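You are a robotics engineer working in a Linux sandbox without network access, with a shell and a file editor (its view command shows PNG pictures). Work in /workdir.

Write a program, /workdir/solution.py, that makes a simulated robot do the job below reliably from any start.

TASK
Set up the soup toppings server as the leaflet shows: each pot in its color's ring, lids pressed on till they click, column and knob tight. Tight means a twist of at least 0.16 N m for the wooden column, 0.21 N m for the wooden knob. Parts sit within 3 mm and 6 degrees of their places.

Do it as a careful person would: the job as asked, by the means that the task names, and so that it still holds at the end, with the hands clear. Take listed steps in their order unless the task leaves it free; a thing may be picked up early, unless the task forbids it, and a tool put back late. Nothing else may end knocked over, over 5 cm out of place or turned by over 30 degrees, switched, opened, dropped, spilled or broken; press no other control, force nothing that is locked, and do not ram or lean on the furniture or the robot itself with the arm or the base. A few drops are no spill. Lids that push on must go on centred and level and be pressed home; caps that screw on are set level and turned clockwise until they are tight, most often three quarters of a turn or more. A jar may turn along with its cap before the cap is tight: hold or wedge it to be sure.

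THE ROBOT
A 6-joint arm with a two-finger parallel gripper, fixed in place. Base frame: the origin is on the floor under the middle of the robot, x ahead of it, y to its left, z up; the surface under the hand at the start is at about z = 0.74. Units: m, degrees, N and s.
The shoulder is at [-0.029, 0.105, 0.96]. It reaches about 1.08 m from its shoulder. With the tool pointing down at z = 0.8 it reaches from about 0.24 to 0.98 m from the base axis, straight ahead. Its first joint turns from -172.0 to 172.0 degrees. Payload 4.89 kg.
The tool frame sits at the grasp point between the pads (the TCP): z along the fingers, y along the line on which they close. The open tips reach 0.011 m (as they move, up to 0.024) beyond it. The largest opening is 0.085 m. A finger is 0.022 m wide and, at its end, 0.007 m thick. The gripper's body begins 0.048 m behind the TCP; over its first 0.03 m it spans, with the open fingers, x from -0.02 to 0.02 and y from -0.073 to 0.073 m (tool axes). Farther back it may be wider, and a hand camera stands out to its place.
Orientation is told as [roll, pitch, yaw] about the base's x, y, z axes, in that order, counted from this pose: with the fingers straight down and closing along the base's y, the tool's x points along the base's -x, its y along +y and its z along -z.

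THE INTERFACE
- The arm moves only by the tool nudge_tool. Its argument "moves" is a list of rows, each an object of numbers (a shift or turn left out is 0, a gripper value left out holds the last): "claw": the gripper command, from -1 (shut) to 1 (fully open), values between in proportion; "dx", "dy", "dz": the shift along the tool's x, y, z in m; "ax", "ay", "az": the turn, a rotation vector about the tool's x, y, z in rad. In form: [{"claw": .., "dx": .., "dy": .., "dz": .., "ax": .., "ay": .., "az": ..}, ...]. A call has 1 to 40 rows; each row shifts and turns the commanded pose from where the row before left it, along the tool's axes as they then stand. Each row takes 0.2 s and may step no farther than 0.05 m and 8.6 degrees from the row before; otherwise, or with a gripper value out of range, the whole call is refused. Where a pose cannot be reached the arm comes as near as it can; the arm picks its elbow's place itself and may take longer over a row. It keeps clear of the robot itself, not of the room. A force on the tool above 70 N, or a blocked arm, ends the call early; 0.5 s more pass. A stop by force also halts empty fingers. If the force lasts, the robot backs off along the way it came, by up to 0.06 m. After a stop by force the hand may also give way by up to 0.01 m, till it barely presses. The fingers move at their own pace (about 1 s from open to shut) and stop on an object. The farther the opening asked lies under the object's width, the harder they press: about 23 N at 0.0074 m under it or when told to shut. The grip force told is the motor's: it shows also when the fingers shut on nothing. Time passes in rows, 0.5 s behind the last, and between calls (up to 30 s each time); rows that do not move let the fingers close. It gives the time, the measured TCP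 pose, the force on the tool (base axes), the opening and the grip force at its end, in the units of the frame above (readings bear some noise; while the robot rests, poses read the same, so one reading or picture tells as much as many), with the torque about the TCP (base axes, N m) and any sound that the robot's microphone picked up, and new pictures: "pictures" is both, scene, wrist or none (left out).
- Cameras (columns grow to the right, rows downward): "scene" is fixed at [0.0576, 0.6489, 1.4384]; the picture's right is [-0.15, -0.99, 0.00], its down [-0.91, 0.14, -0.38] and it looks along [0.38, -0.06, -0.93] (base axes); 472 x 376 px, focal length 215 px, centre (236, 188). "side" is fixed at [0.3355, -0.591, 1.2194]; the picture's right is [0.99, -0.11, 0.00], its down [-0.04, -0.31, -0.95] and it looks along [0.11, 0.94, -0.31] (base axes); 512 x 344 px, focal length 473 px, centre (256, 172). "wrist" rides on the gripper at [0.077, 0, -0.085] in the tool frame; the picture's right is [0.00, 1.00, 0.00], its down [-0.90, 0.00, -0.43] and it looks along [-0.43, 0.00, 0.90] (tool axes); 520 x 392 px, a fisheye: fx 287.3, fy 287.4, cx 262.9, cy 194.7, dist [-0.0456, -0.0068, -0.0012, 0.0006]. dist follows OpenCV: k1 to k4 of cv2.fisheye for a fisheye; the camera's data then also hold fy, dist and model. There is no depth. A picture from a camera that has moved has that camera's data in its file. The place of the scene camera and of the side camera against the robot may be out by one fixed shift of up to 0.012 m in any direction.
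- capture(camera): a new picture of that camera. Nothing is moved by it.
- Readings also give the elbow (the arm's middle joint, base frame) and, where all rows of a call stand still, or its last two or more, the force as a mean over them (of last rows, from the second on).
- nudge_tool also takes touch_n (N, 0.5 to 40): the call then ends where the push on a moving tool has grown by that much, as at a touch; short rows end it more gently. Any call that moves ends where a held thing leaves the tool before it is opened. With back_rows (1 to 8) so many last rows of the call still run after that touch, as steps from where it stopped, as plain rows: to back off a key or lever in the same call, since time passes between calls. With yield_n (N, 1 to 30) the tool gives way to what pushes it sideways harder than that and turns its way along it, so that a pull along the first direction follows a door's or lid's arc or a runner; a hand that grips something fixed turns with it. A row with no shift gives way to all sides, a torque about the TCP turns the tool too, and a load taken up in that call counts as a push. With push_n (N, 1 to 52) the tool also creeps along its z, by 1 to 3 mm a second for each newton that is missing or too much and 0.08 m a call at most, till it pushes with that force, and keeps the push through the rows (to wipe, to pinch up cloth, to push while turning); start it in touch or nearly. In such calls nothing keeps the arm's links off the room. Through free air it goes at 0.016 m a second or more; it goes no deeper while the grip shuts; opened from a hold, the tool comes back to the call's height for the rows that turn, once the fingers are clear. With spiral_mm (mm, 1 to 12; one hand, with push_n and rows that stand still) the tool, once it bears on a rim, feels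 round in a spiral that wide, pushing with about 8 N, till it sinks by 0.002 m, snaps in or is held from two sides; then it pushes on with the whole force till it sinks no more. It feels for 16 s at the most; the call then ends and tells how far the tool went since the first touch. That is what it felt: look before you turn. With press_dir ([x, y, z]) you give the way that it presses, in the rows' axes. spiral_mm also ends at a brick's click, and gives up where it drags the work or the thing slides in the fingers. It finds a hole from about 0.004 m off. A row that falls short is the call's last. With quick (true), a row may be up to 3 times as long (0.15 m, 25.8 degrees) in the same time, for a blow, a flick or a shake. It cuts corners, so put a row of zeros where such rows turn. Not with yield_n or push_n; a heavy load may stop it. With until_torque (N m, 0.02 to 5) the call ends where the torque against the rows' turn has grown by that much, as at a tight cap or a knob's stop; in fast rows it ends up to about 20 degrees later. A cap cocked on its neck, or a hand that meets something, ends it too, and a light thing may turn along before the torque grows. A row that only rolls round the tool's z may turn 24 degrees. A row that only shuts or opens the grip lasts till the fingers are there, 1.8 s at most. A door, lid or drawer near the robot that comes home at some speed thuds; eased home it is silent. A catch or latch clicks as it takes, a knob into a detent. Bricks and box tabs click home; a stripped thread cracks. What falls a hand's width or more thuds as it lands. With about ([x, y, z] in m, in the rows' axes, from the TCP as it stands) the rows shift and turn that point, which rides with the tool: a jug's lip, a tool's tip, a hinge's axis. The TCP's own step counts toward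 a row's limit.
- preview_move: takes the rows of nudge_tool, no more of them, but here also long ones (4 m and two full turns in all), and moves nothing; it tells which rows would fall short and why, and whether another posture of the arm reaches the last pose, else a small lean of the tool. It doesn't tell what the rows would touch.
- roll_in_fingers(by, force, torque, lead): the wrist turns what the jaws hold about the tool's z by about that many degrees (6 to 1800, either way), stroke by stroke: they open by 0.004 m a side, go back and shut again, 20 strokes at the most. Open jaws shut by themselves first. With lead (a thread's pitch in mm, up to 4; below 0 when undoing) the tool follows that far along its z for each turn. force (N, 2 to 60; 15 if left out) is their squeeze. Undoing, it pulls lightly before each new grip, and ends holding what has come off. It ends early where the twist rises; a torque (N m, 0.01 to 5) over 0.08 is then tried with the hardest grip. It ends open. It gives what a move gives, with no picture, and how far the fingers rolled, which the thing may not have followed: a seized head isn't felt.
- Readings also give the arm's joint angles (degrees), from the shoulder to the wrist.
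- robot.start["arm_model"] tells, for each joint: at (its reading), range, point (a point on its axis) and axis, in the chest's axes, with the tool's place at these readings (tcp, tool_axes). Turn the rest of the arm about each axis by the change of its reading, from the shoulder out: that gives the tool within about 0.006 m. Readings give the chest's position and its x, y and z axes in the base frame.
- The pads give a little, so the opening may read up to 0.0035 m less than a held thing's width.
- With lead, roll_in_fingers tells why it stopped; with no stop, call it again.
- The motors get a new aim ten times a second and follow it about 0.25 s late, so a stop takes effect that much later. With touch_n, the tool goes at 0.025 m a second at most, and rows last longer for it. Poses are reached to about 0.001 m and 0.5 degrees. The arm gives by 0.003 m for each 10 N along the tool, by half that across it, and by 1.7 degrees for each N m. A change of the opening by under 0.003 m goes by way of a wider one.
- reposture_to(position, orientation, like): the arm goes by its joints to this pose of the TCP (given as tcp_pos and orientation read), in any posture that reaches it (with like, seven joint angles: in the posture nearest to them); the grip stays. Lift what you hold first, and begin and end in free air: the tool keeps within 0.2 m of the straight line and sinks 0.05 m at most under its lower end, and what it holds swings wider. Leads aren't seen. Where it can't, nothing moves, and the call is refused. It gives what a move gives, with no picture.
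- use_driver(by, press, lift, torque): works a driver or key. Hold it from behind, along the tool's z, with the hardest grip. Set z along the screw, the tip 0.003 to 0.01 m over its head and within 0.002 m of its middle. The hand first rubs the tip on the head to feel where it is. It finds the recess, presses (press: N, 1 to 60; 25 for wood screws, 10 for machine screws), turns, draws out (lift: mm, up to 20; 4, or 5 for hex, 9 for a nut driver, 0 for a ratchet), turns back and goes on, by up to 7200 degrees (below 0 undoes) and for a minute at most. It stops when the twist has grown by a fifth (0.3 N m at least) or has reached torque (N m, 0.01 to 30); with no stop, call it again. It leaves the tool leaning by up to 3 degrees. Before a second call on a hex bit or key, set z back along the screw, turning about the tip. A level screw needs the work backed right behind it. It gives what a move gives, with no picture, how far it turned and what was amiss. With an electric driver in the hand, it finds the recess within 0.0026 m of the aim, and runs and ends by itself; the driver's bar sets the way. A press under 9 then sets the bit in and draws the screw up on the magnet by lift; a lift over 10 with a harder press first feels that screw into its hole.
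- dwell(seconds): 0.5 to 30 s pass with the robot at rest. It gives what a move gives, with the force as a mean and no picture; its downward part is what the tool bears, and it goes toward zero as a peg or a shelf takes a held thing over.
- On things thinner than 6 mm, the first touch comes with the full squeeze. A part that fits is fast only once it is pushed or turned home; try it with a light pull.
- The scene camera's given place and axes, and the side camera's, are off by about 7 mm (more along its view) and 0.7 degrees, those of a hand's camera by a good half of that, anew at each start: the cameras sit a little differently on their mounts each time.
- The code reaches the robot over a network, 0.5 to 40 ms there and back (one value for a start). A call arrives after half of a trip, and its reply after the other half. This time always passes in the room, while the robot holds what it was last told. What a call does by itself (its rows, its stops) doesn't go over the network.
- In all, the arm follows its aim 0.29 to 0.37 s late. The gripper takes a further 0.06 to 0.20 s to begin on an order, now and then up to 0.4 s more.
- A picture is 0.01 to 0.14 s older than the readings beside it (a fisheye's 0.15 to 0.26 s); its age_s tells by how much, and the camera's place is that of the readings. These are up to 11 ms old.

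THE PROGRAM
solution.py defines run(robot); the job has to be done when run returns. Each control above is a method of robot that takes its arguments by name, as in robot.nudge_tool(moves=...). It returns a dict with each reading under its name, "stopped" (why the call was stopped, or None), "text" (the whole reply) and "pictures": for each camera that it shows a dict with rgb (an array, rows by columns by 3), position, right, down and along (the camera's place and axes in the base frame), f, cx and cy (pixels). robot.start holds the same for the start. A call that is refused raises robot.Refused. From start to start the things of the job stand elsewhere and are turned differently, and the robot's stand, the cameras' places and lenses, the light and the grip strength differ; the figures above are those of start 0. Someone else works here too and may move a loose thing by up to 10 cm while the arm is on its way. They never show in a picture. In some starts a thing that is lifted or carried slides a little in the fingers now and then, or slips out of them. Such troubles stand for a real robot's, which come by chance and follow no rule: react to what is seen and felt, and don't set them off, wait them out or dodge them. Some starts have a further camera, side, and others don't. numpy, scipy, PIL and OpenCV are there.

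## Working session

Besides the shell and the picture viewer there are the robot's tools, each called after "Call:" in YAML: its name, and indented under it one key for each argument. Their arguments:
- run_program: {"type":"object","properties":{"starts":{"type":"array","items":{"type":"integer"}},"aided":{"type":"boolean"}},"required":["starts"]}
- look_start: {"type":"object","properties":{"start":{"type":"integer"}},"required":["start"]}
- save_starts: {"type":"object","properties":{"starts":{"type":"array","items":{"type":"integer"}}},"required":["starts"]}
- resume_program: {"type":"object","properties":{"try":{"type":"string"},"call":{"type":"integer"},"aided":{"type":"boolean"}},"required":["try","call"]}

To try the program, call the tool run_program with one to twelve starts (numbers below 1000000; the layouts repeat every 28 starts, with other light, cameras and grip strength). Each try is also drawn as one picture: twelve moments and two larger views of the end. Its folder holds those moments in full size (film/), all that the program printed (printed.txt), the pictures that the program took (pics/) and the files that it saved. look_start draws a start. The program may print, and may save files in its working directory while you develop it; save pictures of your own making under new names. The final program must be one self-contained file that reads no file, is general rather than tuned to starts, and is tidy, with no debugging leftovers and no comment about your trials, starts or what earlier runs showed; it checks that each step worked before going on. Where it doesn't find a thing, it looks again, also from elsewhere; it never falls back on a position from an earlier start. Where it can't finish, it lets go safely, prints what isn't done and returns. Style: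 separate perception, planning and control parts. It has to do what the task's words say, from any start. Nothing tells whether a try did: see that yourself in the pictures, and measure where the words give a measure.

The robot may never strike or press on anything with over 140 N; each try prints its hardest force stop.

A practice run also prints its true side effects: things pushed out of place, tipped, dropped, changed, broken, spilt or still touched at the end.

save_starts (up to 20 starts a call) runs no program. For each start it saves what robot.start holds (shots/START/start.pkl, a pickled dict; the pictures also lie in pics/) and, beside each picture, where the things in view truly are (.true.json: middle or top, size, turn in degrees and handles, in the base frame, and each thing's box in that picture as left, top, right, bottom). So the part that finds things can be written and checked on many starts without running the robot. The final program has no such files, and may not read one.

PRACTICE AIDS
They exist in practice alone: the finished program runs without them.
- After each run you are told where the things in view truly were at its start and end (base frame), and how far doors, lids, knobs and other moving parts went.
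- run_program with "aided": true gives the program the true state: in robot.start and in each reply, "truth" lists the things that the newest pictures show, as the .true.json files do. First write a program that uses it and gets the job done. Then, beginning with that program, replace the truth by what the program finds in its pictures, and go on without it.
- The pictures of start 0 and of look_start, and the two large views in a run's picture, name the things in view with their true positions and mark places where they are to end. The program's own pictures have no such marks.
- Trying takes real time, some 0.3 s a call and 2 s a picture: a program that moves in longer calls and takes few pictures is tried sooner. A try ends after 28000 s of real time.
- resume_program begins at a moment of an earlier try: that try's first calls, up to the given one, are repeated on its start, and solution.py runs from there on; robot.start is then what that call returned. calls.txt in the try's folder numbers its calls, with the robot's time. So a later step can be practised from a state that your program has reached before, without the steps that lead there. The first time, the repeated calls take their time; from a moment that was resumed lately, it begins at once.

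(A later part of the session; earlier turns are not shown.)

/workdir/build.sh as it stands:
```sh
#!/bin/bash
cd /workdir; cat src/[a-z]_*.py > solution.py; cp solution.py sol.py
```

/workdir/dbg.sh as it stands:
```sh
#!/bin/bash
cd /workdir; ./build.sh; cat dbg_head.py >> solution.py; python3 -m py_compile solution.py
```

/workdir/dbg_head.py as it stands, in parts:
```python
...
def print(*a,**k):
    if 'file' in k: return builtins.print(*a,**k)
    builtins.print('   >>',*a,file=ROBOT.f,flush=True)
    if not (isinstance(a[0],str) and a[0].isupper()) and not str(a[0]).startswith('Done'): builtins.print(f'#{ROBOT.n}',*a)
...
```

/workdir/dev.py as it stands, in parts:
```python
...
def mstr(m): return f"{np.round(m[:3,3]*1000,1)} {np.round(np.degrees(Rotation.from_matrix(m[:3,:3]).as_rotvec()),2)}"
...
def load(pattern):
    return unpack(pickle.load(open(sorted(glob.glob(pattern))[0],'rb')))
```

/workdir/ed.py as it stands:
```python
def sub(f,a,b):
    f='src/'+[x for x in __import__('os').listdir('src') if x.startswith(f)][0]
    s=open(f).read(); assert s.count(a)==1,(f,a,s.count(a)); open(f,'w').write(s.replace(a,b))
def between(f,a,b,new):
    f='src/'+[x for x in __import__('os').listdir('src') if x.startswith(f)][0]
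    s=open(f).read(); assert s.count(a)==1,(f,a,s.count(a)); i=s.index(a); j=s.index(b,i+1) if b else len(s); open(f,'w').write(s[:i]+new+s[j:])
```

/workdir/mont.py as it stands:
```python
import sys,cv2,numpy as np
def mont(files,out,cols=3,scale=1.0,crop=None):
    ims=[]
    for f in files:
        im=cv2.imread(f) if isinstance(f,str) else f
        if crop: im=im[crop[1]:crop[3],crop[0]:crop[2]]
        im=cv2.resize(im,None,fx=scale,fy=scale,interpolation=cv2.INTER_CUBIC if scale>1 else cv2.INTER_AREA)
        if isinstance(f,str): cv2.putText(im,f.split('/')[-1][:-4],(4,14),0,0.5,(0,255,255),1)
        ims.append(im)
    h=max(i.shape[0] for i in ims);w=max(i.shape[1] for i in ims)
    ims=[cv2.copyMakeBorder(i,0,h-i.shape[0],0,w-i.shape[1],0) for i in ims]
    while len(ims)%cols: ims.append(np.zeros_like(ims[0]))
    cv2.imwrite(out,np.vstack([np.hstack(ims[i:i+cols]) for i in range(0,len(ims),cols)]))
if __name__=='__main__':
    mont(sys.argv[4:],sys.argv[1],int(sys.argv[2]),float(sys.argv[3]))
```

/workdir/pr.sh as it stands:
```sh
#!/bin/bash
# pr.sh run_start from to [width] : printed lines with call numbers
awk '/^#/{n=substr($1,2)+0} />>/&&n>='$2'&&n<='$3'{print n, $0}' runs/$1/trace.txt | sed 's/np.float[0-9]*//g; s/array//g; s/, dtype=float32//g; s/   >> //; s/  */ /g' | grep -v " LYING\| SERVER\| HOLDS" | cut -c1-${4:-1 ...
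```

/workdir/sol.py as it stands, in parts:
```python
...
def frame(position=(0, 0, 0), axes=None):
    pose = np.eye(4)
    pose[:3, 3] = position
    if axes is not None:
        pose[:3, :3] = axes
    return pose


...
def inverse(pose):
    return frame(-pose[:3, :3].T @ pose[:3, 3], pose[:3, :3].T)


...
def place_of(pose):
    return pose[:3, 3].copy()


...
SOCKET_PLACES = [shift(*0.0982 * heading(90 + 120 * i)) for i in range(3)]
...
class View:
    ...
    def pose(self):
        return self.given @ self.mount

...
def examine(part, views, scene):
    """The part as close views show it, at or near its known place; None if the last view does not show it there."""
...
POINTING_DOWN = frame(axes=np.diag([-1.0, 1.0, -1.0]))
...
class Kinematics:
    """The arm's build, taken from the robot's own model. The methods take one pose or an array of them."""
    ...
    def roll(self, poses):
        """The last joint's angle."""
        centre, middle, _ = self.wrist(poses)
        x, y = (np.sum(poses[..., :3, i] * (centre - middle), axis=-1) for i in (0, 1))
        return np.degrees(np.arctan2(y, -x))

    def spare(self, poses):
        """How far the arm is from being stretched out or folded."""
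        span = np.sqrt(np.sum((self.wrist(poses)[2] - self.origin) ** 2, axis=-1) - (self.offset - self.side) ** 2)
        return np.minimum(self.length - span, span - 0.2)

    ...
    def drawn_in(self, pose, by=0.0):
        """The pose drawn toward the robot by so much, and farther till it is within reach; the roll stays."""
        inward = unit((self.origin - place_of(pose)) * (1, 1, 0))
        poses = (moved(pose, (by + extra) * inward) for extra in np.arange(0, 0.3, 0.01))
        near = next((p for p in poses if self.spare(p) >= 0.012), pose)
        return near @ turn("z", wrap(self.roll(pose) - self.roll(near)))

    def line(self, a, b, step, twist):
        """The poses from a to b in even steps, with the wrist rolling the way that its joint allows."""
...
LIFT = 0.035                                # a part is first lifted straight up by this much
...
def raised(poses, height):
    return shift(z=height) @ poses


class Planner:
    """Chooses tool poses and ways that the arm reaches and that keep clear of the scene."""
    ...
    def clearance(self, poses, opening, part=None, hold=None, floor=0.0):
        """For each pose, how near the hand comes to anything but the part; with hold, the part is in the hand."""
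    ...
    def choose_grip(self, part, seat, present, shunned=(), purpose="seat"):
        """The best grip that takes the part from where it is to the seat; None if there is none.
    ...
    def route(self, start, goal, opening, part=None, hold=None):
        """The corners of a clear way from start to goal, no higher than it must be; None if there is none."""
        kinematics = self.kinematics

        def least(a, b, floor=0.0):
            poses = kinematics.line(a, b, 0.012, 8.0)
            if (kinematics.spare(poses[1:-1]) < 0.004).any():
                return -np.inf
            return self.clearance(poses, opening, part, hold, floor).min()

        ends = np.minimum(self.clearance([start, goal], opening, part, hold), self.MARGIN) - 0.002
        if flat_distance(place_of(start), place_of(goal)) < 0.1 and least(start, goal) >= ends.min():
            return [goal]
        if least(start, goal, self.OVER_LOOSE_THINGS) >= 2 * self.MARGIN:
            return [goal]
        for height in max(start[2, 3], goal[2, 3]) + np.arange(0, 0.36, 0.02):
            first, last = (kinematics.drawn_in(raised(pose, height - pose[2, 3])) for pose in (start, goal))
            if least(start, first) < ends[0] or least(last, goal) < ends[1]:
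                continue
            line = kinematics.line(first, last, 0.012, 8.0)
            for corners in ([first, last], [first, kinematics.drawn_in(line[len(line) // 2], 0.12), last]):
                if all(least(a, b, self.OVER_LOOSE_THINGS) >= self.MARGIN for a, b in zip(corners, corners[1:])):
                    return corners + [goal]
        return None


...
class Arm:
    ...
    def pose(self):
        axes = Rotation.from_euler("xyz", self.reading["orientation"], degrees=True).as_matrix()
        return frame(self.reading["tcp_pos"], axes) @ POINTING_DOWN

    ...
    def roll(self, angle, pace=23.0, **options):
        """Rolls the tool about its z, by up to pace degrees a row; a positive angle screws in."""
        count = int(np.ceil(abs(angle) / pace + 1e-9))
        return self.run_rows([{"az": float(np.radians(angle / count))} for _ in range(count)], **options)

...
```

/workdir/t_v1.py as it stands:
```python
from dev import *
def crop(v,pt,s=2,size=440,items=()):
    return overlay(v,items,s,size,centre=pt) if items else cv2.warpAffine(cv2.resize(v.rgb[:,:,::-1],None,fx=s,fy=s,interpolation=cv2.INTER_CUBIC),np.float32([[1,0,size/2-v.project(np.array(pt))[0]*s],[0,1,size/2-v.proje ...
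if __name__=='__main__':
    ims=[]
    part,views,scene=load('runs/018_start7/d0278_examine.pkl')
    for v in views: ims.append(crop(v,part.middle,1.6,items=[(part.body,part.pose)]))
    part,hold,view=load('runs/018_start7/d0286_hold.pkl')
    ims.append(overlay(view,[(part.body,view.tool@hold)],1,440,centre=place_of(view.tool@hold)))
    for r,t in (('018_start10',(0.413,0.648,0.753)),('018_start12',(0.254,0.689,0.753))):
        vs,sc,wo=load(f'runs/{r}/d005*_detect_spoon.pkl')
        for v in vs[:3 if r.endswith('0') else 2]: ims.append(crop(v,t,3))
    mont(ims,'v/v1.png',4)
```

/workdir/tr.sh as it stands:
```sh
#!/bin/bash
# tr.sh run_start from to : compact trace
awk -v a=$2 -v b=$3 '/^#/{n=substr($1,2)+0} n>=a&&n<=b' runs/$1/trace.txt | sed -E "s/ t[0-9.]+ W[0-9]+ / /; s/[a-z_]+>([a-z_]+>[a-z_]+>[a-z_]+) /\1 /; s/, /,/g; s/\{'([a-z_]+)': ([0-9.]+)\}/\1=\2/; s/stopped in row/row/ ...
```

```bash
cd /workdir; cat > t_r1.py <<'E'
from dev import *
part,views,scene=load('runs/019_start12/d0182_examine.pkl')
st=pickle.load(open('shots/12/start.pkl','rb'))
kin=Kinematics(st); pl=Planner(kin,scene)
p=min(scene.parts,key=lambda q:np.abs(q.pose-part.pose).sum())
seen=examine(p,views,scene) if p.views else examine(dataclasses.replace(p,views=[]),views,scene)
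p.pose=seen.pose
tool=frame([0.2876,0.6796,0.7728],Rotation.from_euler('xyz',[0,48.2,-54.4],degrees=True).as_matrix())@POINTING_DOWN
for sock in SOCKET_PLACES:
    seat=scene.server@sock
    g=pl.choose_grip(p,seat,tool)
    print(g.cost, mstr(p.pose@g.tool), mstr(tool))
    hold=inverse(g.tool)
    start=raised(p.pose@g.tool,LIFT); goal=raised(seat@g.turn,0.053)@g.tool
    print('roll',kin.roll(start),kin.roll(goal),'goal z',goal[:3,2],'start z',start[:3,2],place_of(goal))
    r=pl.route(start,goal,0.009,p,hold)
    print('route',None if r is None else [place_of(x) for x in r])
    if r is None:
        print('ends',pl.clearance([start,goal],0.009,p,hold))
        for height in max(start[2, 3], goal[2, 3]) + np.arange(0, 0.36, 0.04):
            first, last = (kin.drawn_in(raised(pose, height - pose[2, 3])) for pose in (start, goal))
            def least(a,b,floor=0):
                poses=kin.line(a,b,0.012,8.0)
                return round(kin.spare(poses).min(),4),round(pl.clearance(poses,0.009,p,hold,floor).min(),4)
            print(round(height,3),least(start,first),least(first,last,0.045),least(last,goal))
E
python3 - < t_r1.py
```

```text
9.713622744473518 [287.3 680.2 774.7] [ -61.93 -120.15  -27.35] [287.6 679.6 772.8] [ -61.54 -119.74  -27.53]
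roll 105.3268827365848 116.17684624884397 goal z [ 0.4123 -0.4931 -0.766 ] start z [-0.4288  0.602  -0.6737] [0.4179 0.6096 0.8904]
route None
ends [0.0148 0.0251]
0.89 (np.float64(0.2954), np.float64(0.0098)) (np.float64(0.1357), np.float64(0.0003)) (np.float64(0.1357), np.float64(0.0251))
0.93 (np.float64(0.2882), np.float64(0.0098)) (np.float64(0.1261), np.float64(0.0281)) (np.float64(0.1261), np.float64(0.0251))
0.97 (np.float64(0.2782), np.float64(0.0098)) (np.float64(0.1144), np.float64(0.0348)) (np.float64(0.1144), np.float64(0.0251))
1.01 (np.float64(0.2654), np.float64(0.0098)) (np.float64(0.1006), np.float64(0.0348)) (np.float64(0.1006), np.float64(0.0251))
1.05 (np.float64(0.2501), np.float64(0.0098)) (np.float64(0.0849), np.float64(0.0348)) (np.float64(0.0849), np.float64(0.0251))
1.09 (np.float64(0.2325), np.float64(0.0098)) (np.float64(0.0674), np.float64(0.1903)) (np.float64(0.0674), np.float64(0.0251))
1.13 (np.float64(0.2127), np.float64(0.0098)) (np.float64(0.0482), np.float64(0.2097)) (np.float64(0.0482), np.float64(0.0251))
1.17 (np.float64(0.191), np.float64(0.0098)) (np.float64(0.0275), np.float64(0.2291)) (np.float64(0.0275), np.float64(0.0251))
1.21 (np.float64(0.1675), np.float64(0.0098)) (np.float64(0.0134), np.float64(0.2563)) (np.float64(0.0134), np.float64(0.0251))
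9.756284755654661 [287.3 680.2 774.7] [ -61.93 -120.15  -27.35] [287.6 679.6 772.8] [ -61.54 -119.74  -27.53]
roll 105.3268827365848 128.97544960318666 goal z [ 0.4123 -0.4931 -0.766 ] start z [-0.4288  0.602  -0.6737] [0.2504 0.5803 0.8904]
route None
ends [0.0148 0.0251]
0.89 (np.float64(0.2954), np.float64(0.0098)) (np.float64(0.1956), np.float64(0.0118)) (np.float64(0.1956), np.float64(0.0251))
0.93 (np.float64(0.2882), np.float64(0.0098)) (np.float64(0.1843), np.float64(0.0348)) (np.float64(0.1843), np.float64(0.0251))
0.97 (np.float64(0.2782), np.float64(0.0098)) (np.float64(0.1708), np.float64(0.0348)) (np.float64(0.1708), np.float64(0.0251))
1.01 (np.float64(0.2654), np.float64(0.0098)) (np.float64(0.1551), np.float64(0.0348)) (np.float64(0.1551), np.float64(0.0251))
1.05 (np.float64(0.2501), np.float64(0.0098)) (np.float64(0.1375), np.float64(0.0348)) (np.float64(0.1375), np.float64(0.0251))
1.09 (np.float64(0.2325), np.float64(0.0098)) (np.float64(0.118), np.float64(0.2261)) (np.float64(0.118), np.float64(0.0251))
1.13 (np.float64(0.2127), np.float64(0.0098)) (np.float64(0.0968), np.float64(0.2596)) (np.float64(0.0968), np.float64(0.0251))
1.17 (np.float64(0.191), np.float64(0.0098)) (np.float64(0.074), np.float64(0.279)) (np.float64(0.074), np.float64(0.0251))
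1.21 (np.float64(0.1675), np.float64(0.0098)) (np.float64(0.0498), np.float64(0.2984)) (np.float64(0.0498), np.float64(0.0251))
9.702781403117413 [287.3 680.2 774.7] [ -61.93 -120.15  -27.35] [287.6 679.6 772.8] [ -61.54 -119.74  -27.53]
roll 105.3268827365848 112.92444384201212 goal z [ 0.4123 -0.4931 -0.766 ] start z [-0.4288  0.602  -0.6737] [0.3595 0.4499 0.8904]
route None
ends [0.0148 0.0251]
0.89 (np.float64(0.2954), np.float64(0.0098)) (np.float64(0.2954), np.float64(0.0093)) (np.float64(0.3057), np.float64(0.0251))
0.93 (np.float64(0.2882), np.float64(0.0098)) (np.float64(0.2815), np.float64(0.0348)) (np.float64(0.2933), np.float64(0.0251))
0.97 (np.float64(0.2782), np.float64(0.0098)) (np.float64(0.2645), np.float64(0.0348)) (np.float64(0.2781), np.float64(0.0251))
1.01 (np.float64(0.2654), np.float64(0.0098)) (np.float64(0.2453), np.float64(0.0348)) (np.float64(0.2605), np.float64(0.0251))
1.05 (np.float64(0.2501), np.float64(0.0098)) (np.float64(0.224), np.float64(0.0348)) (np.float64(0.2407), np.float64(0.0251))
1.09 (np.float64(0.2325), np.float64(0.0098)) (np.float64(0.2008), np.float64(0.226)) (np.float64(0.2189), np.float64(0.0251))
1.13 (np.float64(0.2127), np.float64(0.0098)) (np.float64(0.176), np.float64(0.2596)) (np.float64(0.1952), np.float64(0.0251))
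1.17 (np.float64(0.191), np.float64(0.0098)) (np.float64(0.1497), np.float64(0.279)) (np.float64(0.1699), np.float64(0.0251))
1.21 (np.float64(0.1675), np.float64(0.0098)) (np.float64(0.122), np.float64(0.2984)) (np.float64(0.1432), np.float64(0.0251))
```

```bash
cd /workdir; python3 - <<'E'
from ed import *
sub('h_','''        for height in max(start[2, 3], goal[2, 3]) + np.arange(0, 0.36, 0.02):
            first, last = (kinematics.drawn_in(raised(pose, height - pose[2, 3])) for pose in (start, goal))
            if least(start, first) < ends[0] or least(last, goal) < ends[1]:
                continue
''','''        heights = max(start[2, 3], goal[2, 3]) + np.arange(0, 0.36, 0.02)
        for needed, height in itertools.product((ends, np.minimum(ends, 0.002)), heights):
            first, last = (kinematics.drawn_in(raised(pose, height - pose[2, 3])) for pose in (start, goal))
            if least(start, first) < needed[0] or least(last, goal) < needed[1]:
                continue
''')
E
./dbg.sh; python3 - < t_r1.py | grep route
```

```text
route [array([0.2873, 0.6802, 0.9104]), array([0.3072, 0.5333, 0.9104]), array([0.4179, 0.6096, 0.9104]), array([0.4179, 0.6096, 0.8904])]
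route [array([0.2873, 0.6802, 0.9104]), array([0.2504, 0.5803, 0.9104]), array([0.2504, 0.5803, 0.8904])]
route [array([0.2873, 0.6802, 0.9104]), array([0.3595, 0.4499, 0.9104]), array([0.3595, 0.4499, 0.8904])]
```

Call:
run_program:
  starts: [27,28,29,30,31,32,33,34]

```text
start 27: the program ran to its end; ended at 1955 s after 903 calls; force stops 0; side effects: none; picture: runs/020_start27/film.png
truly, at the start (base frame, m): marble server middle [0.491, 0.443, 0.765], turned -50.0 degrees; cheese pot middle [0.3, 0.631, 0.772], turned -150.0 degrees; chives pot middle [0.073, 0.554, 0.764], turned -123.0 degrees; bacon pot middle [0.195, 0.709, 0.772], turned -41.0 degrees; croutons pot middle [0.221, 0.418, 0.764], turned 0.0 degrees; carrot pot middle [0.119, 0.617, 0.77], turned 16.0 degrees; onion pot middle [0.412, 0.831, 0.764], turned -152.0 degrees; topping spoon middle [0.29, 0.792, 0.806], turned -45.0 degrees; topping spoon middle [0.35, 0.732, 0.806], turned -45.0 degrees; topping spoon middle [0.41, 0.672, 0.806], turned -45.0 degrees; cracker dish middle [0.731, 0.383, 0.759], turned 31.0 degrees; pot lid middle [0.509, 0.129, 0.746], turned 104.0 degrees; pot lid middle [0.911, 0.431, 0.746], turned -159.0 degrees; pot lid middle [0.642, 0.175, 0.754], turned 100.0 degrees; pot lid middle [0.408, 0.205, 0.746], turned -47.0 degrees; pot lid middle [0.595, 0.278, 0.754], turned -81.0 degrees
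truly, at the end (base frame, m): marble server middle [0.491, 0.443, 0.765], turned -50.0 degrees; cheese pot middle [0.537, 0.387, 0.786], turned -50.0 degrees; chives pot middle [0.563, 0.456, 0.786], turned -50.0 degrees; bacon pot middle [0.516, 0.512, 0.786], turned -52.0 degrees; croutons pot middle [0.445, 0.5, 0.786], turned -52.0 degrees; carrot pot middle [0.419, 0.431, 0.786], turned -53.0 degrees; onion pot middle [0.465, 0.375, 0.786], turned -49.0 degrees; topping spoon middle [0.359, 0.483, 0.745], turned -178.0 degrees; topping spoon middle [0.567, 0.507, 0.82], turned -48.0 degrees; topping spoon middle [0.41, 0.672, 0.806], turned -45.0 degrees; cracker dish middle [0.491, 0.443, 0.878], turned 41.0 degrees; pot lid middle [0.516, 0.512, 0.808], turned 174.0 degrees; pot lid middle [0.419, 0.431, 0.808], turned -149.0 degrees; pot lid middle [0.537, 0.387, 0.808], turned 71.0 degrees; pot lid middle [0.465, 0.375, 0.808], turned -27.0 degrees; pot lid middle [0.445, 0.5, 0.808], turned -52.0 degrees
#301 The lid is not where it was; looking for it.
#688 The spoon slipped out of the fingers; looking for it.
#901 Stopped: the fingers get no hold on the spoon. Not done: the spoons in their sockets.
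calls 903 pics 197 cpu 458 wall 2756 mem 394

start 28: the program ran to its end; ended at 417 s after 199 calls; force stops 0; side effects: none; picture: runs/020_start28/film.png
truly, at the start (base frame, m): marble server middle [0.419, 0.556, 0.765], turned 41.0 degrees; cheese pot middle [0.173, 0.669, 0.772], turned 142.0 degrees; chives pot middle [0.106, 0.827, 0.77], turned 116.0 degrees; bacon pot middle [0.273, 0.447, 0.764], turned 160.0 degrees; croutons pot middle [0.012, 0.594, 0.764], turned 95.0 degrees; carrot pot middle [0.237, 0.988, 0.764], turned 36.0 degrees; onion pot middle [0.079, 0.538, 0.764], turned -89.0 degrees; topping spoon middle [0.219, 0.863, 0.806], turned -45.0 degrees; topping spoon middle [0.279, 0.803, 0.806], turned -45.0 degrees; topping spoon middle [0.339, 0.742, 0.806], turned -45.0 degrees; cracker dish middle [0.652, 0.441, 0.759], turned 150.0 degrees; pot lid middle [0.378, 0.265, 0.746], turned 154.0 degrees; pot lid middle [0.352, 0.376, 0.746], turned -63.0 degrees; pot lid middle [0.561, 0.218, 0.754], turned -119.0 degrees; pot lid middle [0.522, 0.356, 0.754], turned 50.0 degrees; pot lid middle [0.793, 0.363, 0.751], turned 43.0 degrees
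truly, at the end (base frame, m): marble server middle [0.419, 0.556, 0.765], turned 41.0 degrees; cheese pot middle [0.475, 0.605, 0.786], turned 40.0 degrees; chives pot middle [0.324, 0.68, 0.772], turned 63.0 degrees; bacon pot middle [0.35, 0.58, 0.786], turned 41.0 degrees; croutons pot middle [0.365, 0.509, 0.786], turned 43.0 degrees; carrot pot middle [0.237, 0.988, 0.764], turned 36.0 degrees; onion pot middle [0.489, 0.532, 0.786], turned 41.0 degrees; topping spoon middle [0.219, 0.863, 0.806], turned -45.0 degrees; topping spoon middle [0.279, 0.803, 0.806], turned -45.0 degrees; topping spoon middle [0.339, 0.742, 0.806], turned -45.0 degrees; cracker dish middle [0.652, 0.441, 0.759], turned 150.0 degrees; pot lid middle [0.378, 0.265, 0.746], turned 154.0 degrees; pot lid middle [0.352, 0.376, 0.746], turned -63.0 degrees; pot lid middle [0.561, 0.218, 0.754], turned -119.0 degrees; pot lid middle [0.522, 0.356, 0.754], turned 50.0 degrees; pot lid middle [0.793, 0.363, 0.751], turned 43.0 degrees
#139 The purple pot slipped out of the fingers; looking for it.
#191 The green pot slipped out of the fingers; looking for it.
#198 Stopped: the green pot cannot be gripped where it is. Not done: the pots in their rings, the lids on the pots, the column, the dish, the knob, the spoons in their sockets.
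calls 199 pics 54 cpu 129 wall 709 mem 356

start 29: the program ran to its end; ended at 1350 s after 638 calls; force stops 0; side effects: none; picture: runs/020_start29/film.png
truly, at the start (base frame, m): marble server middle [0.514, 0.511, 0.765], turned 132.0 degrees; cheese pot middle [0.228, 0.617, 0.772], turned -15.0 degrees; chives pot middle [0.313, 0.648, 0.772], turned -111.0 degrees; bacon pot middle [0.271, 0.493, 0.772], turned -96.0 degrees; croutons pot middle [0.197, 0.743, 0.772], turned -118.0 degrees; carrot pot middle [0.091, 0.497, 0.764], turned -139.0 degrees; onion pot middle [0.41, 0.874, 0.764], turned 163.0 degrees; topping spoon middle [0.29, 0.792, 0.806], turned -45.0 degrees; topping spoon middle [0.35, 0.732, 0.806], turned -45.0 degrees; topping spoon middle [0.41, 0.672, 0.806], turned -45.0 degrees; cracker dish middle [0.395, 0.257, 0.751], turned 29.0 degrees; pot lid middle [0.294, 0.32, 0.746], turned -156.0 degrees; pot lid middle [0.663, 0.263, 0.754], turned 160.0 degrees; pot lid middle [0.721, 0.131, 0.754], turned -60.0 degrees; pot lid middle [0.482, 0.162, 0.746], turned 6.0 degrees; pot lid middle [0.625, 0.01, 0.746], turned -21.0 degrees
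truly, at the end (base frame, m): marble server middle [0.514, 0.511, 0.765], turned 132.0 degrees; cheese pot middle [0.465, 0.565, 0.786], turned 129.0 degrees; chives pot middle [0.443, 0.495, 0.786], turned 133.0 degrees; bacon pot middle [0.493, 0.441, 0.786], turned 131.0 degrees; croutons pot middle [0.563, 0.456, 0.786], turned 131.0 degrees; carrot pot middle [0.586, 0.526, 0.786], turned 132.0 degrees; onion pot middle [0.537, 0.581, 0.786], turned 131.0 degrees; topping spoon middle [0.608, 0.481, 0.82], turned 133.0 degrees; topping spoon middle [0.493, 0.606, 0.82], turned 133.0 degrees; topping spoon middle [0.442, 0.444, 0.82], turned 134.0 degrees; cracker dish middle [0.514, 0.511, 0.878], turned 37.0 degrees; pot lid middle [0.493, 0.441, 0.808], turned -164.0 degrees; pot lid middle [0.465, 0.565, 0.808], turned -179.0 degrees; pot lid middle [0.586, 0.526, 0.808], turned -27.0 degrees; pot lid middle [0.537, 0.581, 0.808], turned 47.0 degrees; pot lid middle [0.443, 0.495, 0.808], turned 32.0 degrees
calls 638 pics 110 cpu 231 wall 1897 mem 355

start 30: the program ran to its end; ended at 1326 s after 678 calls; force stops 0; side effects: none; picture: runs/020_start30/film.png
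truly, at the start (base frame, m): marble server middle [0.509, 0.487, 0.765], turned -144.0 degrees; cheese pot middle [0.169, 0.859, 0.764], turned 53.0 degrees; chives pot middle [0.121, 0.465, 0.764], turned 111.0 degrees; bacon pot middle [0.26, 0.711, 0.772], turned -72.0 degrees; croutons pot middle [0.088, 0.734, 0.764], turned 75.0 degrees; carrot pot middle [0.27, 0.334, 0.764], turned -73.0 degrees; onion pot middle [0.297, 0.58, 0.772], turned 19.0 degrees; topping spoon middle [0.29, 0.792, 0.806], turned -45.0 degrees; topping spoon middle [0.35, 0.732, 0.806], turned -45.0 degrees; topping spoon middle [0.41, 0.672, 0.806], turned -45.0 degrees; cracker dish middle [0.355, 0.253, 0.751], turned 21.0 degrees; pot lid middle [0.662, 0.211, 0.754], turned 143.0 degrees; pot lid middle [0.894, 0.379, 0.746], turned 99.0 degrees; pot lid middle [0.842, 0.11, 0.746], turned 153.0 degrees; pot lid middle [0.606, 0.116, 0.751], turned -165.0 degrees; pot lid middle [0.638, -0.001, 0.746], turned 106.0 degrees
truly, at the end (base frame, m): marble server middle [0.509, 0.487, 0.765], turned -145.0 degrees; cheese pot middle [0.449, 0.445, 0.786], turned -143.0 degrees; chives pot middle [0.516, 0.415, 0.786], turned -143.0 degrees; bacon pot middle [0.574, 0.457, 0.786], turned -146.0 degrees; croutons pot middle [0.568, 0.53, 0.786], turned -144.0 degrees; carrot pot middle [0.501, 0.56, 0.786], turned -147.0 degrees; onion pot middle [0.442, 0.518, 0.786], turned -145.0 degrees; topping spoon middle [0.55, 0.576, 0.82], turned -143.0 degrees; topping spoon middle [0.41, 0.477, 0.82], turned -143.0 degrees; topping spoon middle [0.566, 0.408, 0.82], turned -144.0 degrees; cracker dish middle [0.509, 0.487, 0.878], turned 34.0 degrees; pot lid middle [0.574,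 0.457, 0.808], turned -152.0 degrees; pot lid middle [0.568, 0.53, 0.808], turned 73.0 degrees; pot lid middle [0.442, 0.518, 0.808], turned -172.0 degrees; pot lid middle [0.501, 0.56, 0.808], turned -119.0 degrees; pot lid middle [0.449, 0.445, 0.808], turned 161.0 degrees
#188 The yellow pot is not where it was; looking for it.
calls 678 pics 117 cpu 264 wall 1931 mem 355

start 31: the program ran to its end; ended at 1238 s after 638 calls; force stops 0; side effects: none; picture: runs/020_start31/film.png
truly, at the start (base frame, m): marble server middle [0.396, 0.366, 0.765], turned -144.0 degrees; cheese pot middle [0.242, 0.61, 0.772], turned 116.0 degrees; chives pot middle [0.425, 0.915, 0.764], turned -5.0 degrees; bacon pot middle [0.194, 0.887, 0.764], turned -125.0 degrees; croutons pot middle [0.104, 0.772, 0.764], turned -126.0 degrees; carrot pot middle [0.454, 0.578, 0.764], turned -55.0 degrees; onion pot middle [0.229, 0.453, 0.764], turned -164.0 degrees; topping spoon middle [0.29, 0.792, 0.806], turned -45.0 degrees; topping spoon middle [0.35, 0.732, 0.806], turned -45.0 degrees; topping spoon middle [0.41, 0.672, 0.806], turned -45.0 degrees; cracker dish middle [0.588, 0.532, 0.751], turned -56.0 degrees; pot lid middle [0.561, 0.27, 0.754], turned -91.0 degrees; pot lid middle [0.468, 0.13, 0.746], turned -90.0 degrees; pot lid middle [0.785, 0.188, 0.754], turned -116.0 degrees; pot lid middle [0.755, 0.379, 0.753], turned -111.0 degrees; pot lid middle [0.703, 0.092, 0.754], turned 147.0 degrees
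truly, at the end (base frame, m): marble server middle [0.396, 0.366, 0.765], turned -145.0 degrees; cheese pot middle [0.337, 0.324, 0.786], turned -144.0 degrees; chives pot middle [0.402, 0.294, 0.786], turned -145.0 degrees; bacon pot middle [0.461, 0.337, 0.786], turned -145.0 degrees; croutons pot middle [0.455, 0.41, 0.786], turned -144.0 degrees; carrot pot middle [0.389, 0.44, 0.786], turned -145.0 degrees; onion pot middle [0.329, 0.398, 0.786], turned -145.0 degrees; topping spoon middle [0.436, 0.455, 0.82], turned -143.0 degrees; topping spoon middle [0.299, 0.357, 0.82], turned -143.0 degrees; topping spoon middle [0.453, 0.287, 0.82], turned -143.0 degrees; cracker dish middle [0.395, 0.366, 0.878], turned -75.0 degrees; pot lid middle [0.337, 0.324, 0.808], turned -75.0 degrees; pot lid middle [0.455, 0.41, 0.808], turned -55.0 degrees; pot lid middle [0.329, 0.398, 0.808], turned -80.0 degrees; pot lid middle [0.389, 0.44, 0.808], turned -97.0 degrees; pot lid middle [0.402, 0.294, 0.808], turned -178.0 degrees
#152 The yellow pot is not where it was; looking for it.
calls 638 pics 117 cpu 257 wall 1870 mem 352

start 32: the program ran to its end; ended at 1192 s after 595 calls; force stops 0; side effects: none; picture: runs/020_start32/film.png
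truly, at the start (base frame, m): marble server middle [0.46, 0.441, 0.765], turned 146.0 degrees; cheese pot middle [0.145, 0.369, 0.764], turned 2.0 degrees; chives pot middle [0.124, 0.578, 0.772], turned 47.0 degrees; bacon pot middle [-0.039, 0.546, 0.764], turned 58.0 degrees; croutons pot middle [0.416, 0.767, 0.764], turned 95.0 degrees; carrot pot middle [0.126, 0.811, 0.764], turned 24.0 degrees; onion pot middle [0.28, 0.241, 0.764], turned -96.0 degrees; topping spoon middle [0.254, 0.757, 0.806], turned -45.0 degrees; topping spoon middle [0.315, 0.697, 0.806], turned -45.0 degrees; topping spoon middle [0.375, 0.636, 0.806], turned -45.0 degrees; cracker dish middle [0.61, 0.186, 0.759], turned -88.0 degrees; pot lid middle [0.397, 0.222, 0.746], turned 123.0 degrees; pot lid middle [0.501, -0.01, 0.746], turned -93.0 degrees; pot lid middle [0.857, 0.147, 0.746], turned 149.0 degrees; pot lid middle [0.428, 0.13, 0.746], turned -150.0 degrees; pot lid middle [0.67, 0.009, 0.75], turned 57.0 degrees
truly, at the end (base frame, m): marble server middle [0.46, 0.441, 0.765], turned 146.0 degrees; cheese pot middle [0.4, 0.482, 0.786], turned 146.0 degrees; chives pot middle [0.395, 0.409, 0.786], turned 143.0 degrees; bacon pot middle [0.455, 0.368, 0.786], turned 145.0 degrees; croutons pot middle [0.52, 0.399, 0.786], turned 148.0 degrees; carrot pot middle [0.526, 0.472, 0.786], turned 144.0 degrees; onion pot middle [0.465, 0.513, 0.786], turned 145.0 degrees; topping spoon middle [0.558, 0.433, 0.82], turned 147.0 degrees; topping spoon middle [0.405, 0.359, 0.82], turned 146.0 degrees; topping spoon middle [0.417, 0.528, 0.82], turned 147.0 degrees; cracker dish middle [0.459, 0.441, 0.878], turned -68.0 degrees; pot lid middle [0.455, 0.368, 0.808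], turned 139.0 degrees; pot lid middle [0.52, 0.399, 0.808], turned -47.0 degrees; pot lid middle [0.526, 0.472, 0.808], turned 174.0 degrees; pot lid middle [0.395, 0.409, 0.808], turned -114.0 degrees; pot lid middle [0.465, 0.513, 0.808], turned 114.0 degrees
calls 595 pics 101 cpu 229 wall 1749 mem 354

start 33: the program ran to its end; ended at 1436 s after 687 calls; force stops 0; side effects: none; picture: runs/020_start33/film.png
truly, at the start (base frame, m): marble server middle [0.507, 0.477, 0.765], turned 128.0 degrees; cheese pot middle [0.354, 0.333, 0.764], turned -68.0 degrees; chives pot middle [0.234, 0.907, 0.764], turned -2.0 degrees; bacon pot middle [0.329, 0.615, 0.772], turned 56.0 degrees; croutons pot middle [0.028, 0.593, 0.764], turned 142.0 degrees; carrot pot middle [0.174, 0.815, 0.764], turned -157.0 degrees; onion pot middle [0.118, 0.754, 0.764], turned -53.0 degrees; topping spoon middle [0.29, 0.792, 0.806], turned -45.0 degrees; topping spoon middle [0.35, 0.732, 0.806], turned -45.0 degrees; topping spoon middle [0.41, 0.672, 0.806], turned -45.0 degrees; cracker dish middle [0.696, 0.35, 0.759], turned -45.0 degrees; pot lid middle [0.451, 0.217, 0.746], turned -17.0 degrees; pot lid middle [0.801, 0.093, 0.746], turned -47.0 degrees; pot lid middle [0.894, 0.169, 0.746], turned 10.0 degrees; pot lid middle [0.568, 0.245, 0.754], turned -127.0 degrees; pot lid middle [0.521, 0.123, 0.746], turned 15.0 degrees
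truly, at the end (base frame, m): marble server middle [0.507, 0.477, 0.765], turned 128.0 degrees; cheese pot middle [0.462, 0.535, 0.786], turned 127.0 degrees; chives pot middle [0.434, 0.467, 0.786], turned 125.0 degrees; bacon pot middle [0.481, 0.409, 0.786], turned 125.0 degrees; croutons pot middle [0.552, 0.42, 0.786], turned 130.0 degrees; carrot pot middle [0.579, 0.487, 0.786], turned 128.0 degrees; onion pot middle [0.534, 0.544, 0.786], turned 127.0 degrees; topping spoon middle [0.598, 0.441, 0.82], turned 127.0 degrees; topping spoon middle [0.494, 0.575, 0.82], turned 129.0 degrees; topping spoon middle [0.43, 0.417, 0.82], turned 130.0 degrees; cracker dish middle [0.507, 0.478, 0.878], turned -28.0 degrees; pot lid middle [0.579, 0.487, 0.808], turned 11.0 degrees; pot lid middle [0.481, 0.409, 0.808], turned -11.0 degrees; pot lid middle [0.434, 0.467, 0.808], turned 67.0 degrees; pot lid middle [0.552, 0.42, 0.808], turned -108.0 degrees; pot lid middle [0.462, 0.535, 0.808], turned 53.0 degrees
#46 The yellow pot slipped out of the fingers; looking for it.
calls 687 pics 118 cpu 257 wall 2008 mem 354

start 34: the program ran to its end; ended at 1262 s after 645 calls; force stops 0; side effects: none; picture: runs/020_start34/film.png
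truly, at the start (base frame, m): marble server middle [0.466, 0.591, 0.765], turned -129.0 degrees; cheese pot middle [0.233, 0.649, 0.772], turned -62.0 degrees; chives pot middle [0.215, 0.516, 0.764], turned -96.0 degrees; bacon pot middle [0.097, 0.736, 0.772], turned -81.0 degrees; croutons pot middle [0.338, 0.734, 0.772], turned 82.0 degrees; carrot pot middle [0.375, 0.907, 0.764], turned 15.0 degrees; onion pot middle [0.163, 0.989, 0.764], turned 134.0 degrees; topping spoon middle [0.255, 0.898, 0.806], turned -45.0 degrees; topping spoon middle [0.315, 0.838, 0.806], turned -45.0 degrees; topping spoon middle [0.375, 0.778, 0.806], turned -45.0 degrees; cracker dish middle [0.635, 0.486, 0.759], turned -139.0 degrees; pot lid middle [0.406, 0.373, 0.746], turned -62.0 degrees; pot lid middle [0.681, 0.124, 0.746], turned 145.0 degrees; pot lid middle [0.622, 0.266, 0.754], turned -64.0 degrees; pot lid middle [0.468, 0.265, 0.746], turned -35.0 degrees; pot lid middle [0.301, 0.405, 0.746], turned 114.0 degrees
truly, at the end (base frame, m): marble server middle [0.466, 0.591, 0.765], turned -129.0 degrees; cheese pot middle [0.42, 0.535, 0.786], turned -128.0 degrees; chives pot middle [0.491, 0.523, 0.786], turned -129.0 degrees; bacon pot middle [0.538, 0.58, 0.786], turned -132.0 degrees; croutons pot middle [0.512, 0.649, 0.786], turned -130.0 degrees; carrot pot middle [0.44, 0.66, 0.786], turned -128.0 degrees; onion pot middle [0.393, 0.604, 0.786], turned -130.0 degrees; topping spoon middle [0.541, 0.529, 0.82], turned -127.0 degrees; topping spoon middle [0.482, 0.688, 0.82], turned -128.0 degrees; topping spoon middle [0.374, 0.557, 0.82], turned -128.0 degrees; cracker dish middle [0.466, 0.591, 0.878], turned -135.0 degrees; pot lid middle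 [0.393, 0.604, 0.808], turned -52.0 degrees; pot lid middle [0.538, 0.58, 0.808], turned -175.0 degrees; pot lid middle [0.42, 0.535, 0.808], turned -23.0 degrees; pot lid middle [0.512, 0.649, 0.808], turned -5.0 degrees; pot lid middle [0.491, 0.523, 0.808], turned 144.0 degrees
#74 The green pot is not where it was; looking for it.
calls 645 pics 119 cpu 262 wall 1911 mem 356
```

```bash
cd /workdir; ./tr.sh 020_start28 183 199 170; ./pr.sh 020_start27 680 903 150 | head -70
```

```text
#183 look_from>travel [0.0909,0.8404,0.8617] [1.1,10.6,139.9] F[0.1,-0.2,0.9] T[-0.01,0.01,-0.01] w0.0638 
#184 inspect>look_from>view [0.0908,0.8404,0.8619] [1.0,10.6,139.9] F[0.01,-0.09,0.29] T[0.03,0.04,-0.02] w0.0638 PIC 
 >> EXAMINE green pot [0.1105 0.8218 0.7481] [-0.3 -0.2 -0.4] t17 m0.68
 >> GRIP green pot seat cost 2.4 pitch 8 open 0.064 turn -0
#185 grasp>travel [0.0881,0.8392,0.8639] [-8.0,7.3,108.0] F[0.2,-0.4,-0.3] T[0.02,-0.01,-0.04] w0.0638 
#186 take>grasp touch_n=3 [0.0986,0.8327,0.7979] [-8.0,7.4,108.1] F[0.0,-0.5,-0.1] T[-0.02,0.04,-0.03] w0.0638 
#187 grasp>settle touch_n=4 [0.0988,0.8336,0.7939] [-7.3,7.7,107.7] F[-0.7,-0.2,-0.3] T[-0.02,-0.02,-0.01] w0.0638 
#188 grasp>settle>slide touch_n=4 [0.1003,0.8325,0.7938] [-7.3,7.7,107.7] F[-0.1,0.2,0.5] T[-0.01,-0.02,0.03] w0.0638 
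#189 take>grasp>set_opening [0.1003,0.8325,0.794] [-7.3,7.7,107.6] F[-0.13,-0.14,0.13] T[0.03,0.01,0.02] w0.0495 
#190 pick_up>take [0.0988,0.8324,0.8298] [-7.3,7.7,107.6] F[0.3,-0.8,-0.5] T[0.02,0.0,0.04] w0.0495 
#191 look_from>travel [0.4086,0.6279,0.866] [0.2,-8.1,30.6] F[-1.0,0.1,-0.2] T[0.0,-0.02,-0.01] w0.0001 row 14: the held thing left the tool 
 >> The green pot slipped out of the fingers; looking for it.
#192 install>find_dropped>set_opening [0.4086,0.6279,0.8661] [0.2,-8.1,30.6] F[0.04,0.19,-0.01] T[-0.03,-0.03,0.02] w0.0572 
#193 find_dropped>withdraw [0.4014,0.6224,0.9344] [0.2,-8.1,30.6] F[-0.1,-0.5,-0.1] T[-0.04,-0.02,0.03] w0.0572 
#194 find_dropped>check_seated>view [0.4013,0.6224,0.9343] [0.2,-8.1,30.6] F[-0.13,0.09,0.0] T[0.04,0.03,0.0] w0.0572 PIC 
 >> SEATED green pot [-1.1 -0.9 -0.5] 0.18
#195 look_from>travel [0.408,0.6087,0.9297] [-0.2,-9.8,101.2] F[-0.3,-0.2,-0.6] T[0.0,-0.01,-0.01] w0.0853 
#196 look_at>look_from>view [0.4079,0.6088,0.9298] [-0.2,-9.8,101.2] F[-0.02,0.07,0.02] T[-0.03,0.01,0.04] w0.0853 PIC 
 >> SEATED green pot [ 0.4 -0.2 0. ] 0.13
#197 look_from>travel [0.3868,0.6209,0.9289] [0.2,-9.7,21.3] F[0.0,-0.6,0.6] T[0.05,-0.03,0.03] w0.0853 
#198 look_at>look_from>view [0.387,0.6209,0.929] [0.2,-9.8,21.3] F[0.15,0.14,0.11] T[-0.02,-0.02,0.0] w0.0853 PIC 
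 >> SEATED green pot [ 0.3 -0.4 0.8] 0.14
 >> GRIP green pot seat None
 >> GRIP green pot seat None
 >> GRIP green pot stand None
 >> GRIP green pot stand None
 >> GRIP green pot lay None
 >> GRIP green pot lay None
 >> Stopped: the green pot cannot be gripped where it is. Not done: the pots in their rings,the lids on the pots,the column,the dish,the knob,the spoons in their sockets.
#199 stand_clear>travel [0.2892,0.353,1.0587] [0.1,-0.1,57.1] F[-0.5,-0.7,1.1] T[0.01,-0.01,0.01] w0.0853 
681 EXAMINE spoon [0.29 0.7912 0.749 ] [-0.1 0.6 -0.8] t0 m0.55
681 INBOWL 0.74 [-0.3 0.3 0. ]
681 GRIP spoon seat cost 0.2 pitch 0 open 0.032 turn 0
688 The spoon slipped out of the fingers; looking for it.
694 BOWL -40 0.26 [ 2.1 -0.3 0. ]
698 BOWL -2 0.21 [-1.5 0.9 0. ]
702 BOWL 170 0.22 [2.1 0.3 0. ]
710 WHERE spoon ['[0.359 0.483 0.745] t90 m0.54', '[0.539 0.743 0.754] t85 m0.43']
717 EXAMINE spoon [0.3552 0.5401 0.7449] [ 0.5 -0.2 -0.3] t88 m0.42
717 INBOWL 0.71 [-0.7 0.7 0. ]
717 GRIP spoon seat None
717 GRIP spoon seat None
717 GRIP spoon stand None
717 GRIP spoon stand None
717 GRIP spoon lay cost 0.1 pitch 90 open 0.032 turn 30
724 EXAMINE spoon [0.3557 0.5406 0.7446] [ 0.2 -1.4 0. ] t87 m0.45
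724 INBOWL 0.73 [-1.3 1.3 0. ]
724 GRIP spoon lay cost 0.1 pitch 90 open 0.032 turn 30
728 GRIP spoon lay cost 20.0 pitch 90 open 0.032 turn 30
735 EXAMINE spoon [0.3558 0.5406 0.7446] [ 0.3 -1.6 0.1] t88 m0.41
735 INBOWL 0.76 [-0.7 2. 0. ]
735 GRIP spoon lay cost 20.1 pitch 90 open 0.032 turn 30
739 GRIP spoon lay cost 40.0 pitch 90 open 0.032 turn 30
746 EXAMINE spoon [0.356 0.541 0.7445] [ 0.3 -1.9 0.1] t89 m0.42
746 INBOWL 0.72 [0. 2. 0.]
746 GRIP spoon lay cost 40.1 pitch 90 open 0.032 turn -150
758 WHERE spoon ['[0.535 0.748 0.747] t91 m0.41']
766 EXAMINE spoon [0.5671 0.7951 0.7484] [-20.2 -17.6 39.4] t123 m0.53
766 INBOWL 0.13 [-2.7 -1.3 0. ]
787 WHERE spoon ['[0.359 0.484 0.745] t96 m0.59']
795 EXAMINE spoon [0.3544 0.5415 0.7511] [ 2. -1.7 -4.6] t92 m0.39
795 INBOWL 0.76 [0. 0. 0.]
795 GRIP spoon lay cost 0.1 pitch 90 open 0.032 turn -150
802 EXAMINE spoon [0.3564 0.5398 0.7465] [-0.2 -0.4 -1.9] t90 m0.42
802 INBOWL 0.77 [0. 2. 0.]
802 GRIP spoon lay cost 0.1 pitch 90 open 0.032 turn -150
805 GRIP spoon lay cost 20.0 pitch 90 open 0.032 turn -150
812 EXAMINE spoon [0.3561 0.5414 0.7446] [ 0.6 -1.5 1.4] t91 m0.36
812 INBOWL 0.72 [-0.7 0. 0. ]
812 GRIP spoon lay cost 20.1 pitch 90 open 0.032 turn -150
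816 GRIP spoon lay cost 40.0 pitch 90 open 0.032 turn -150
823 EXAMINE spoon [0.3567 0.5399 0.746 ] [-0. 0. -0.2] t91 m0.36
823 INBOWL 0.75 [-0.7 0. 0. ]
823 GRIP spoon lay cost 40.1 pitch 90 open 0.032 turn -150
835 WHERE spoon ['[0.539 0.738 0.756] t85 m0.43']
843 EXAMINE spoon [0.5727 0.7841 0.7506] [-58.3 -68.5 -6.6] t58 m0.40
843 INBOWL 0.31 [2. 2. 0.]
864 WHERE spoon ['[0.359 0.483 0.745] t94 m0.63']
872 EXAMINE spoon [0.3553 0.5404 0.749 ] [ 0.2 12.4 -4.3] t88 m0.39
872 INBOWL 0.25 [2.7 4. 0. ]
893 WHERE spoon ['[0.358 0.486 0.745] t94 m0.56']
901 EXAMINE spoon [0.3539 0.5433 0.7493] [ 2.4 -3.5 -2.3] t92 m0.46
901 INBOWL 0.69 [0. 0.7 0. ]
901 Stopped: the fingers get no hold on the spoon. Not done: the spoons in their sockets.
```

```bash
cd /workdir; ls runs/020_start28/*.pkl | tail -3; ls runs/020_start27/*.pkl | tail -32 | xargs -n1 basename | tr '\n' ' '; cat > t_v12.py <<'E'
from t_v1 import *
ims=[]
part,views,scene=load('runs/020_start28/d0198_examine.pkl')
for v in views: ims.append(crop(v,part.middle,1.3,500,items=[(part.body,part.pose)]))
f=sorted(glob.glob('runs/020_start27/d07*_examine.pkl'))[0]
part,views,scene=load(f)
for v in views: ims.append(crop(v,part.middle,1.6,500,items=[(part.body,part.pose)]))
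mont(ims,'v/v1.png',3)
E
python3 - < t_v12.py
```

```text
runs/020_start28/d0194_seated.pkl
runs/020_start28/d0196_seated.pkl
runs/020_start28/d0198_seated.pkl
d0391_hold.pkl d0404_examine.pkl d0413_hold.pkl d0428_examine.pkl d0436_hold.pkl d0509_seated.pkl d0513_examine.pkl d0521_hold.pkl d0533_seated.pkl d0537_examine.pkl d0545_hold.pkl d0650_seated.pkl d0654_examine.pkl d0681_examine.pkl d0710_where_spoon.pkl d0717_examine.pkl d0724_examine.pkl d0735_examine.pkl d0746_examine.pkl d0758_where_spoon.pkl d0766_examine.pkl d0787_where_spoon.pkl d0795_examine.pkl d0802_examine.pkl d0812_examine.pkl d0823_examine.pkl d0835_where_spoon.pkl d0843_examine.pkl d0864_where_spoon.pkl d0872_examine.pkl d0893_where_spoon.pkl d0901_examine.pkl Traceback (most recent call last):
  File "<stdin>", line 3, in <module>
  File "/workdir/dev.py", line 72, in load
    return unpack(pickle.load(open(sorted(glob.glob(pattern))[0],'rb')))
                                   ~~~~~~~~~~~~~~~~~~~~~~~~~~^^^
IndexError: list index out of range
```

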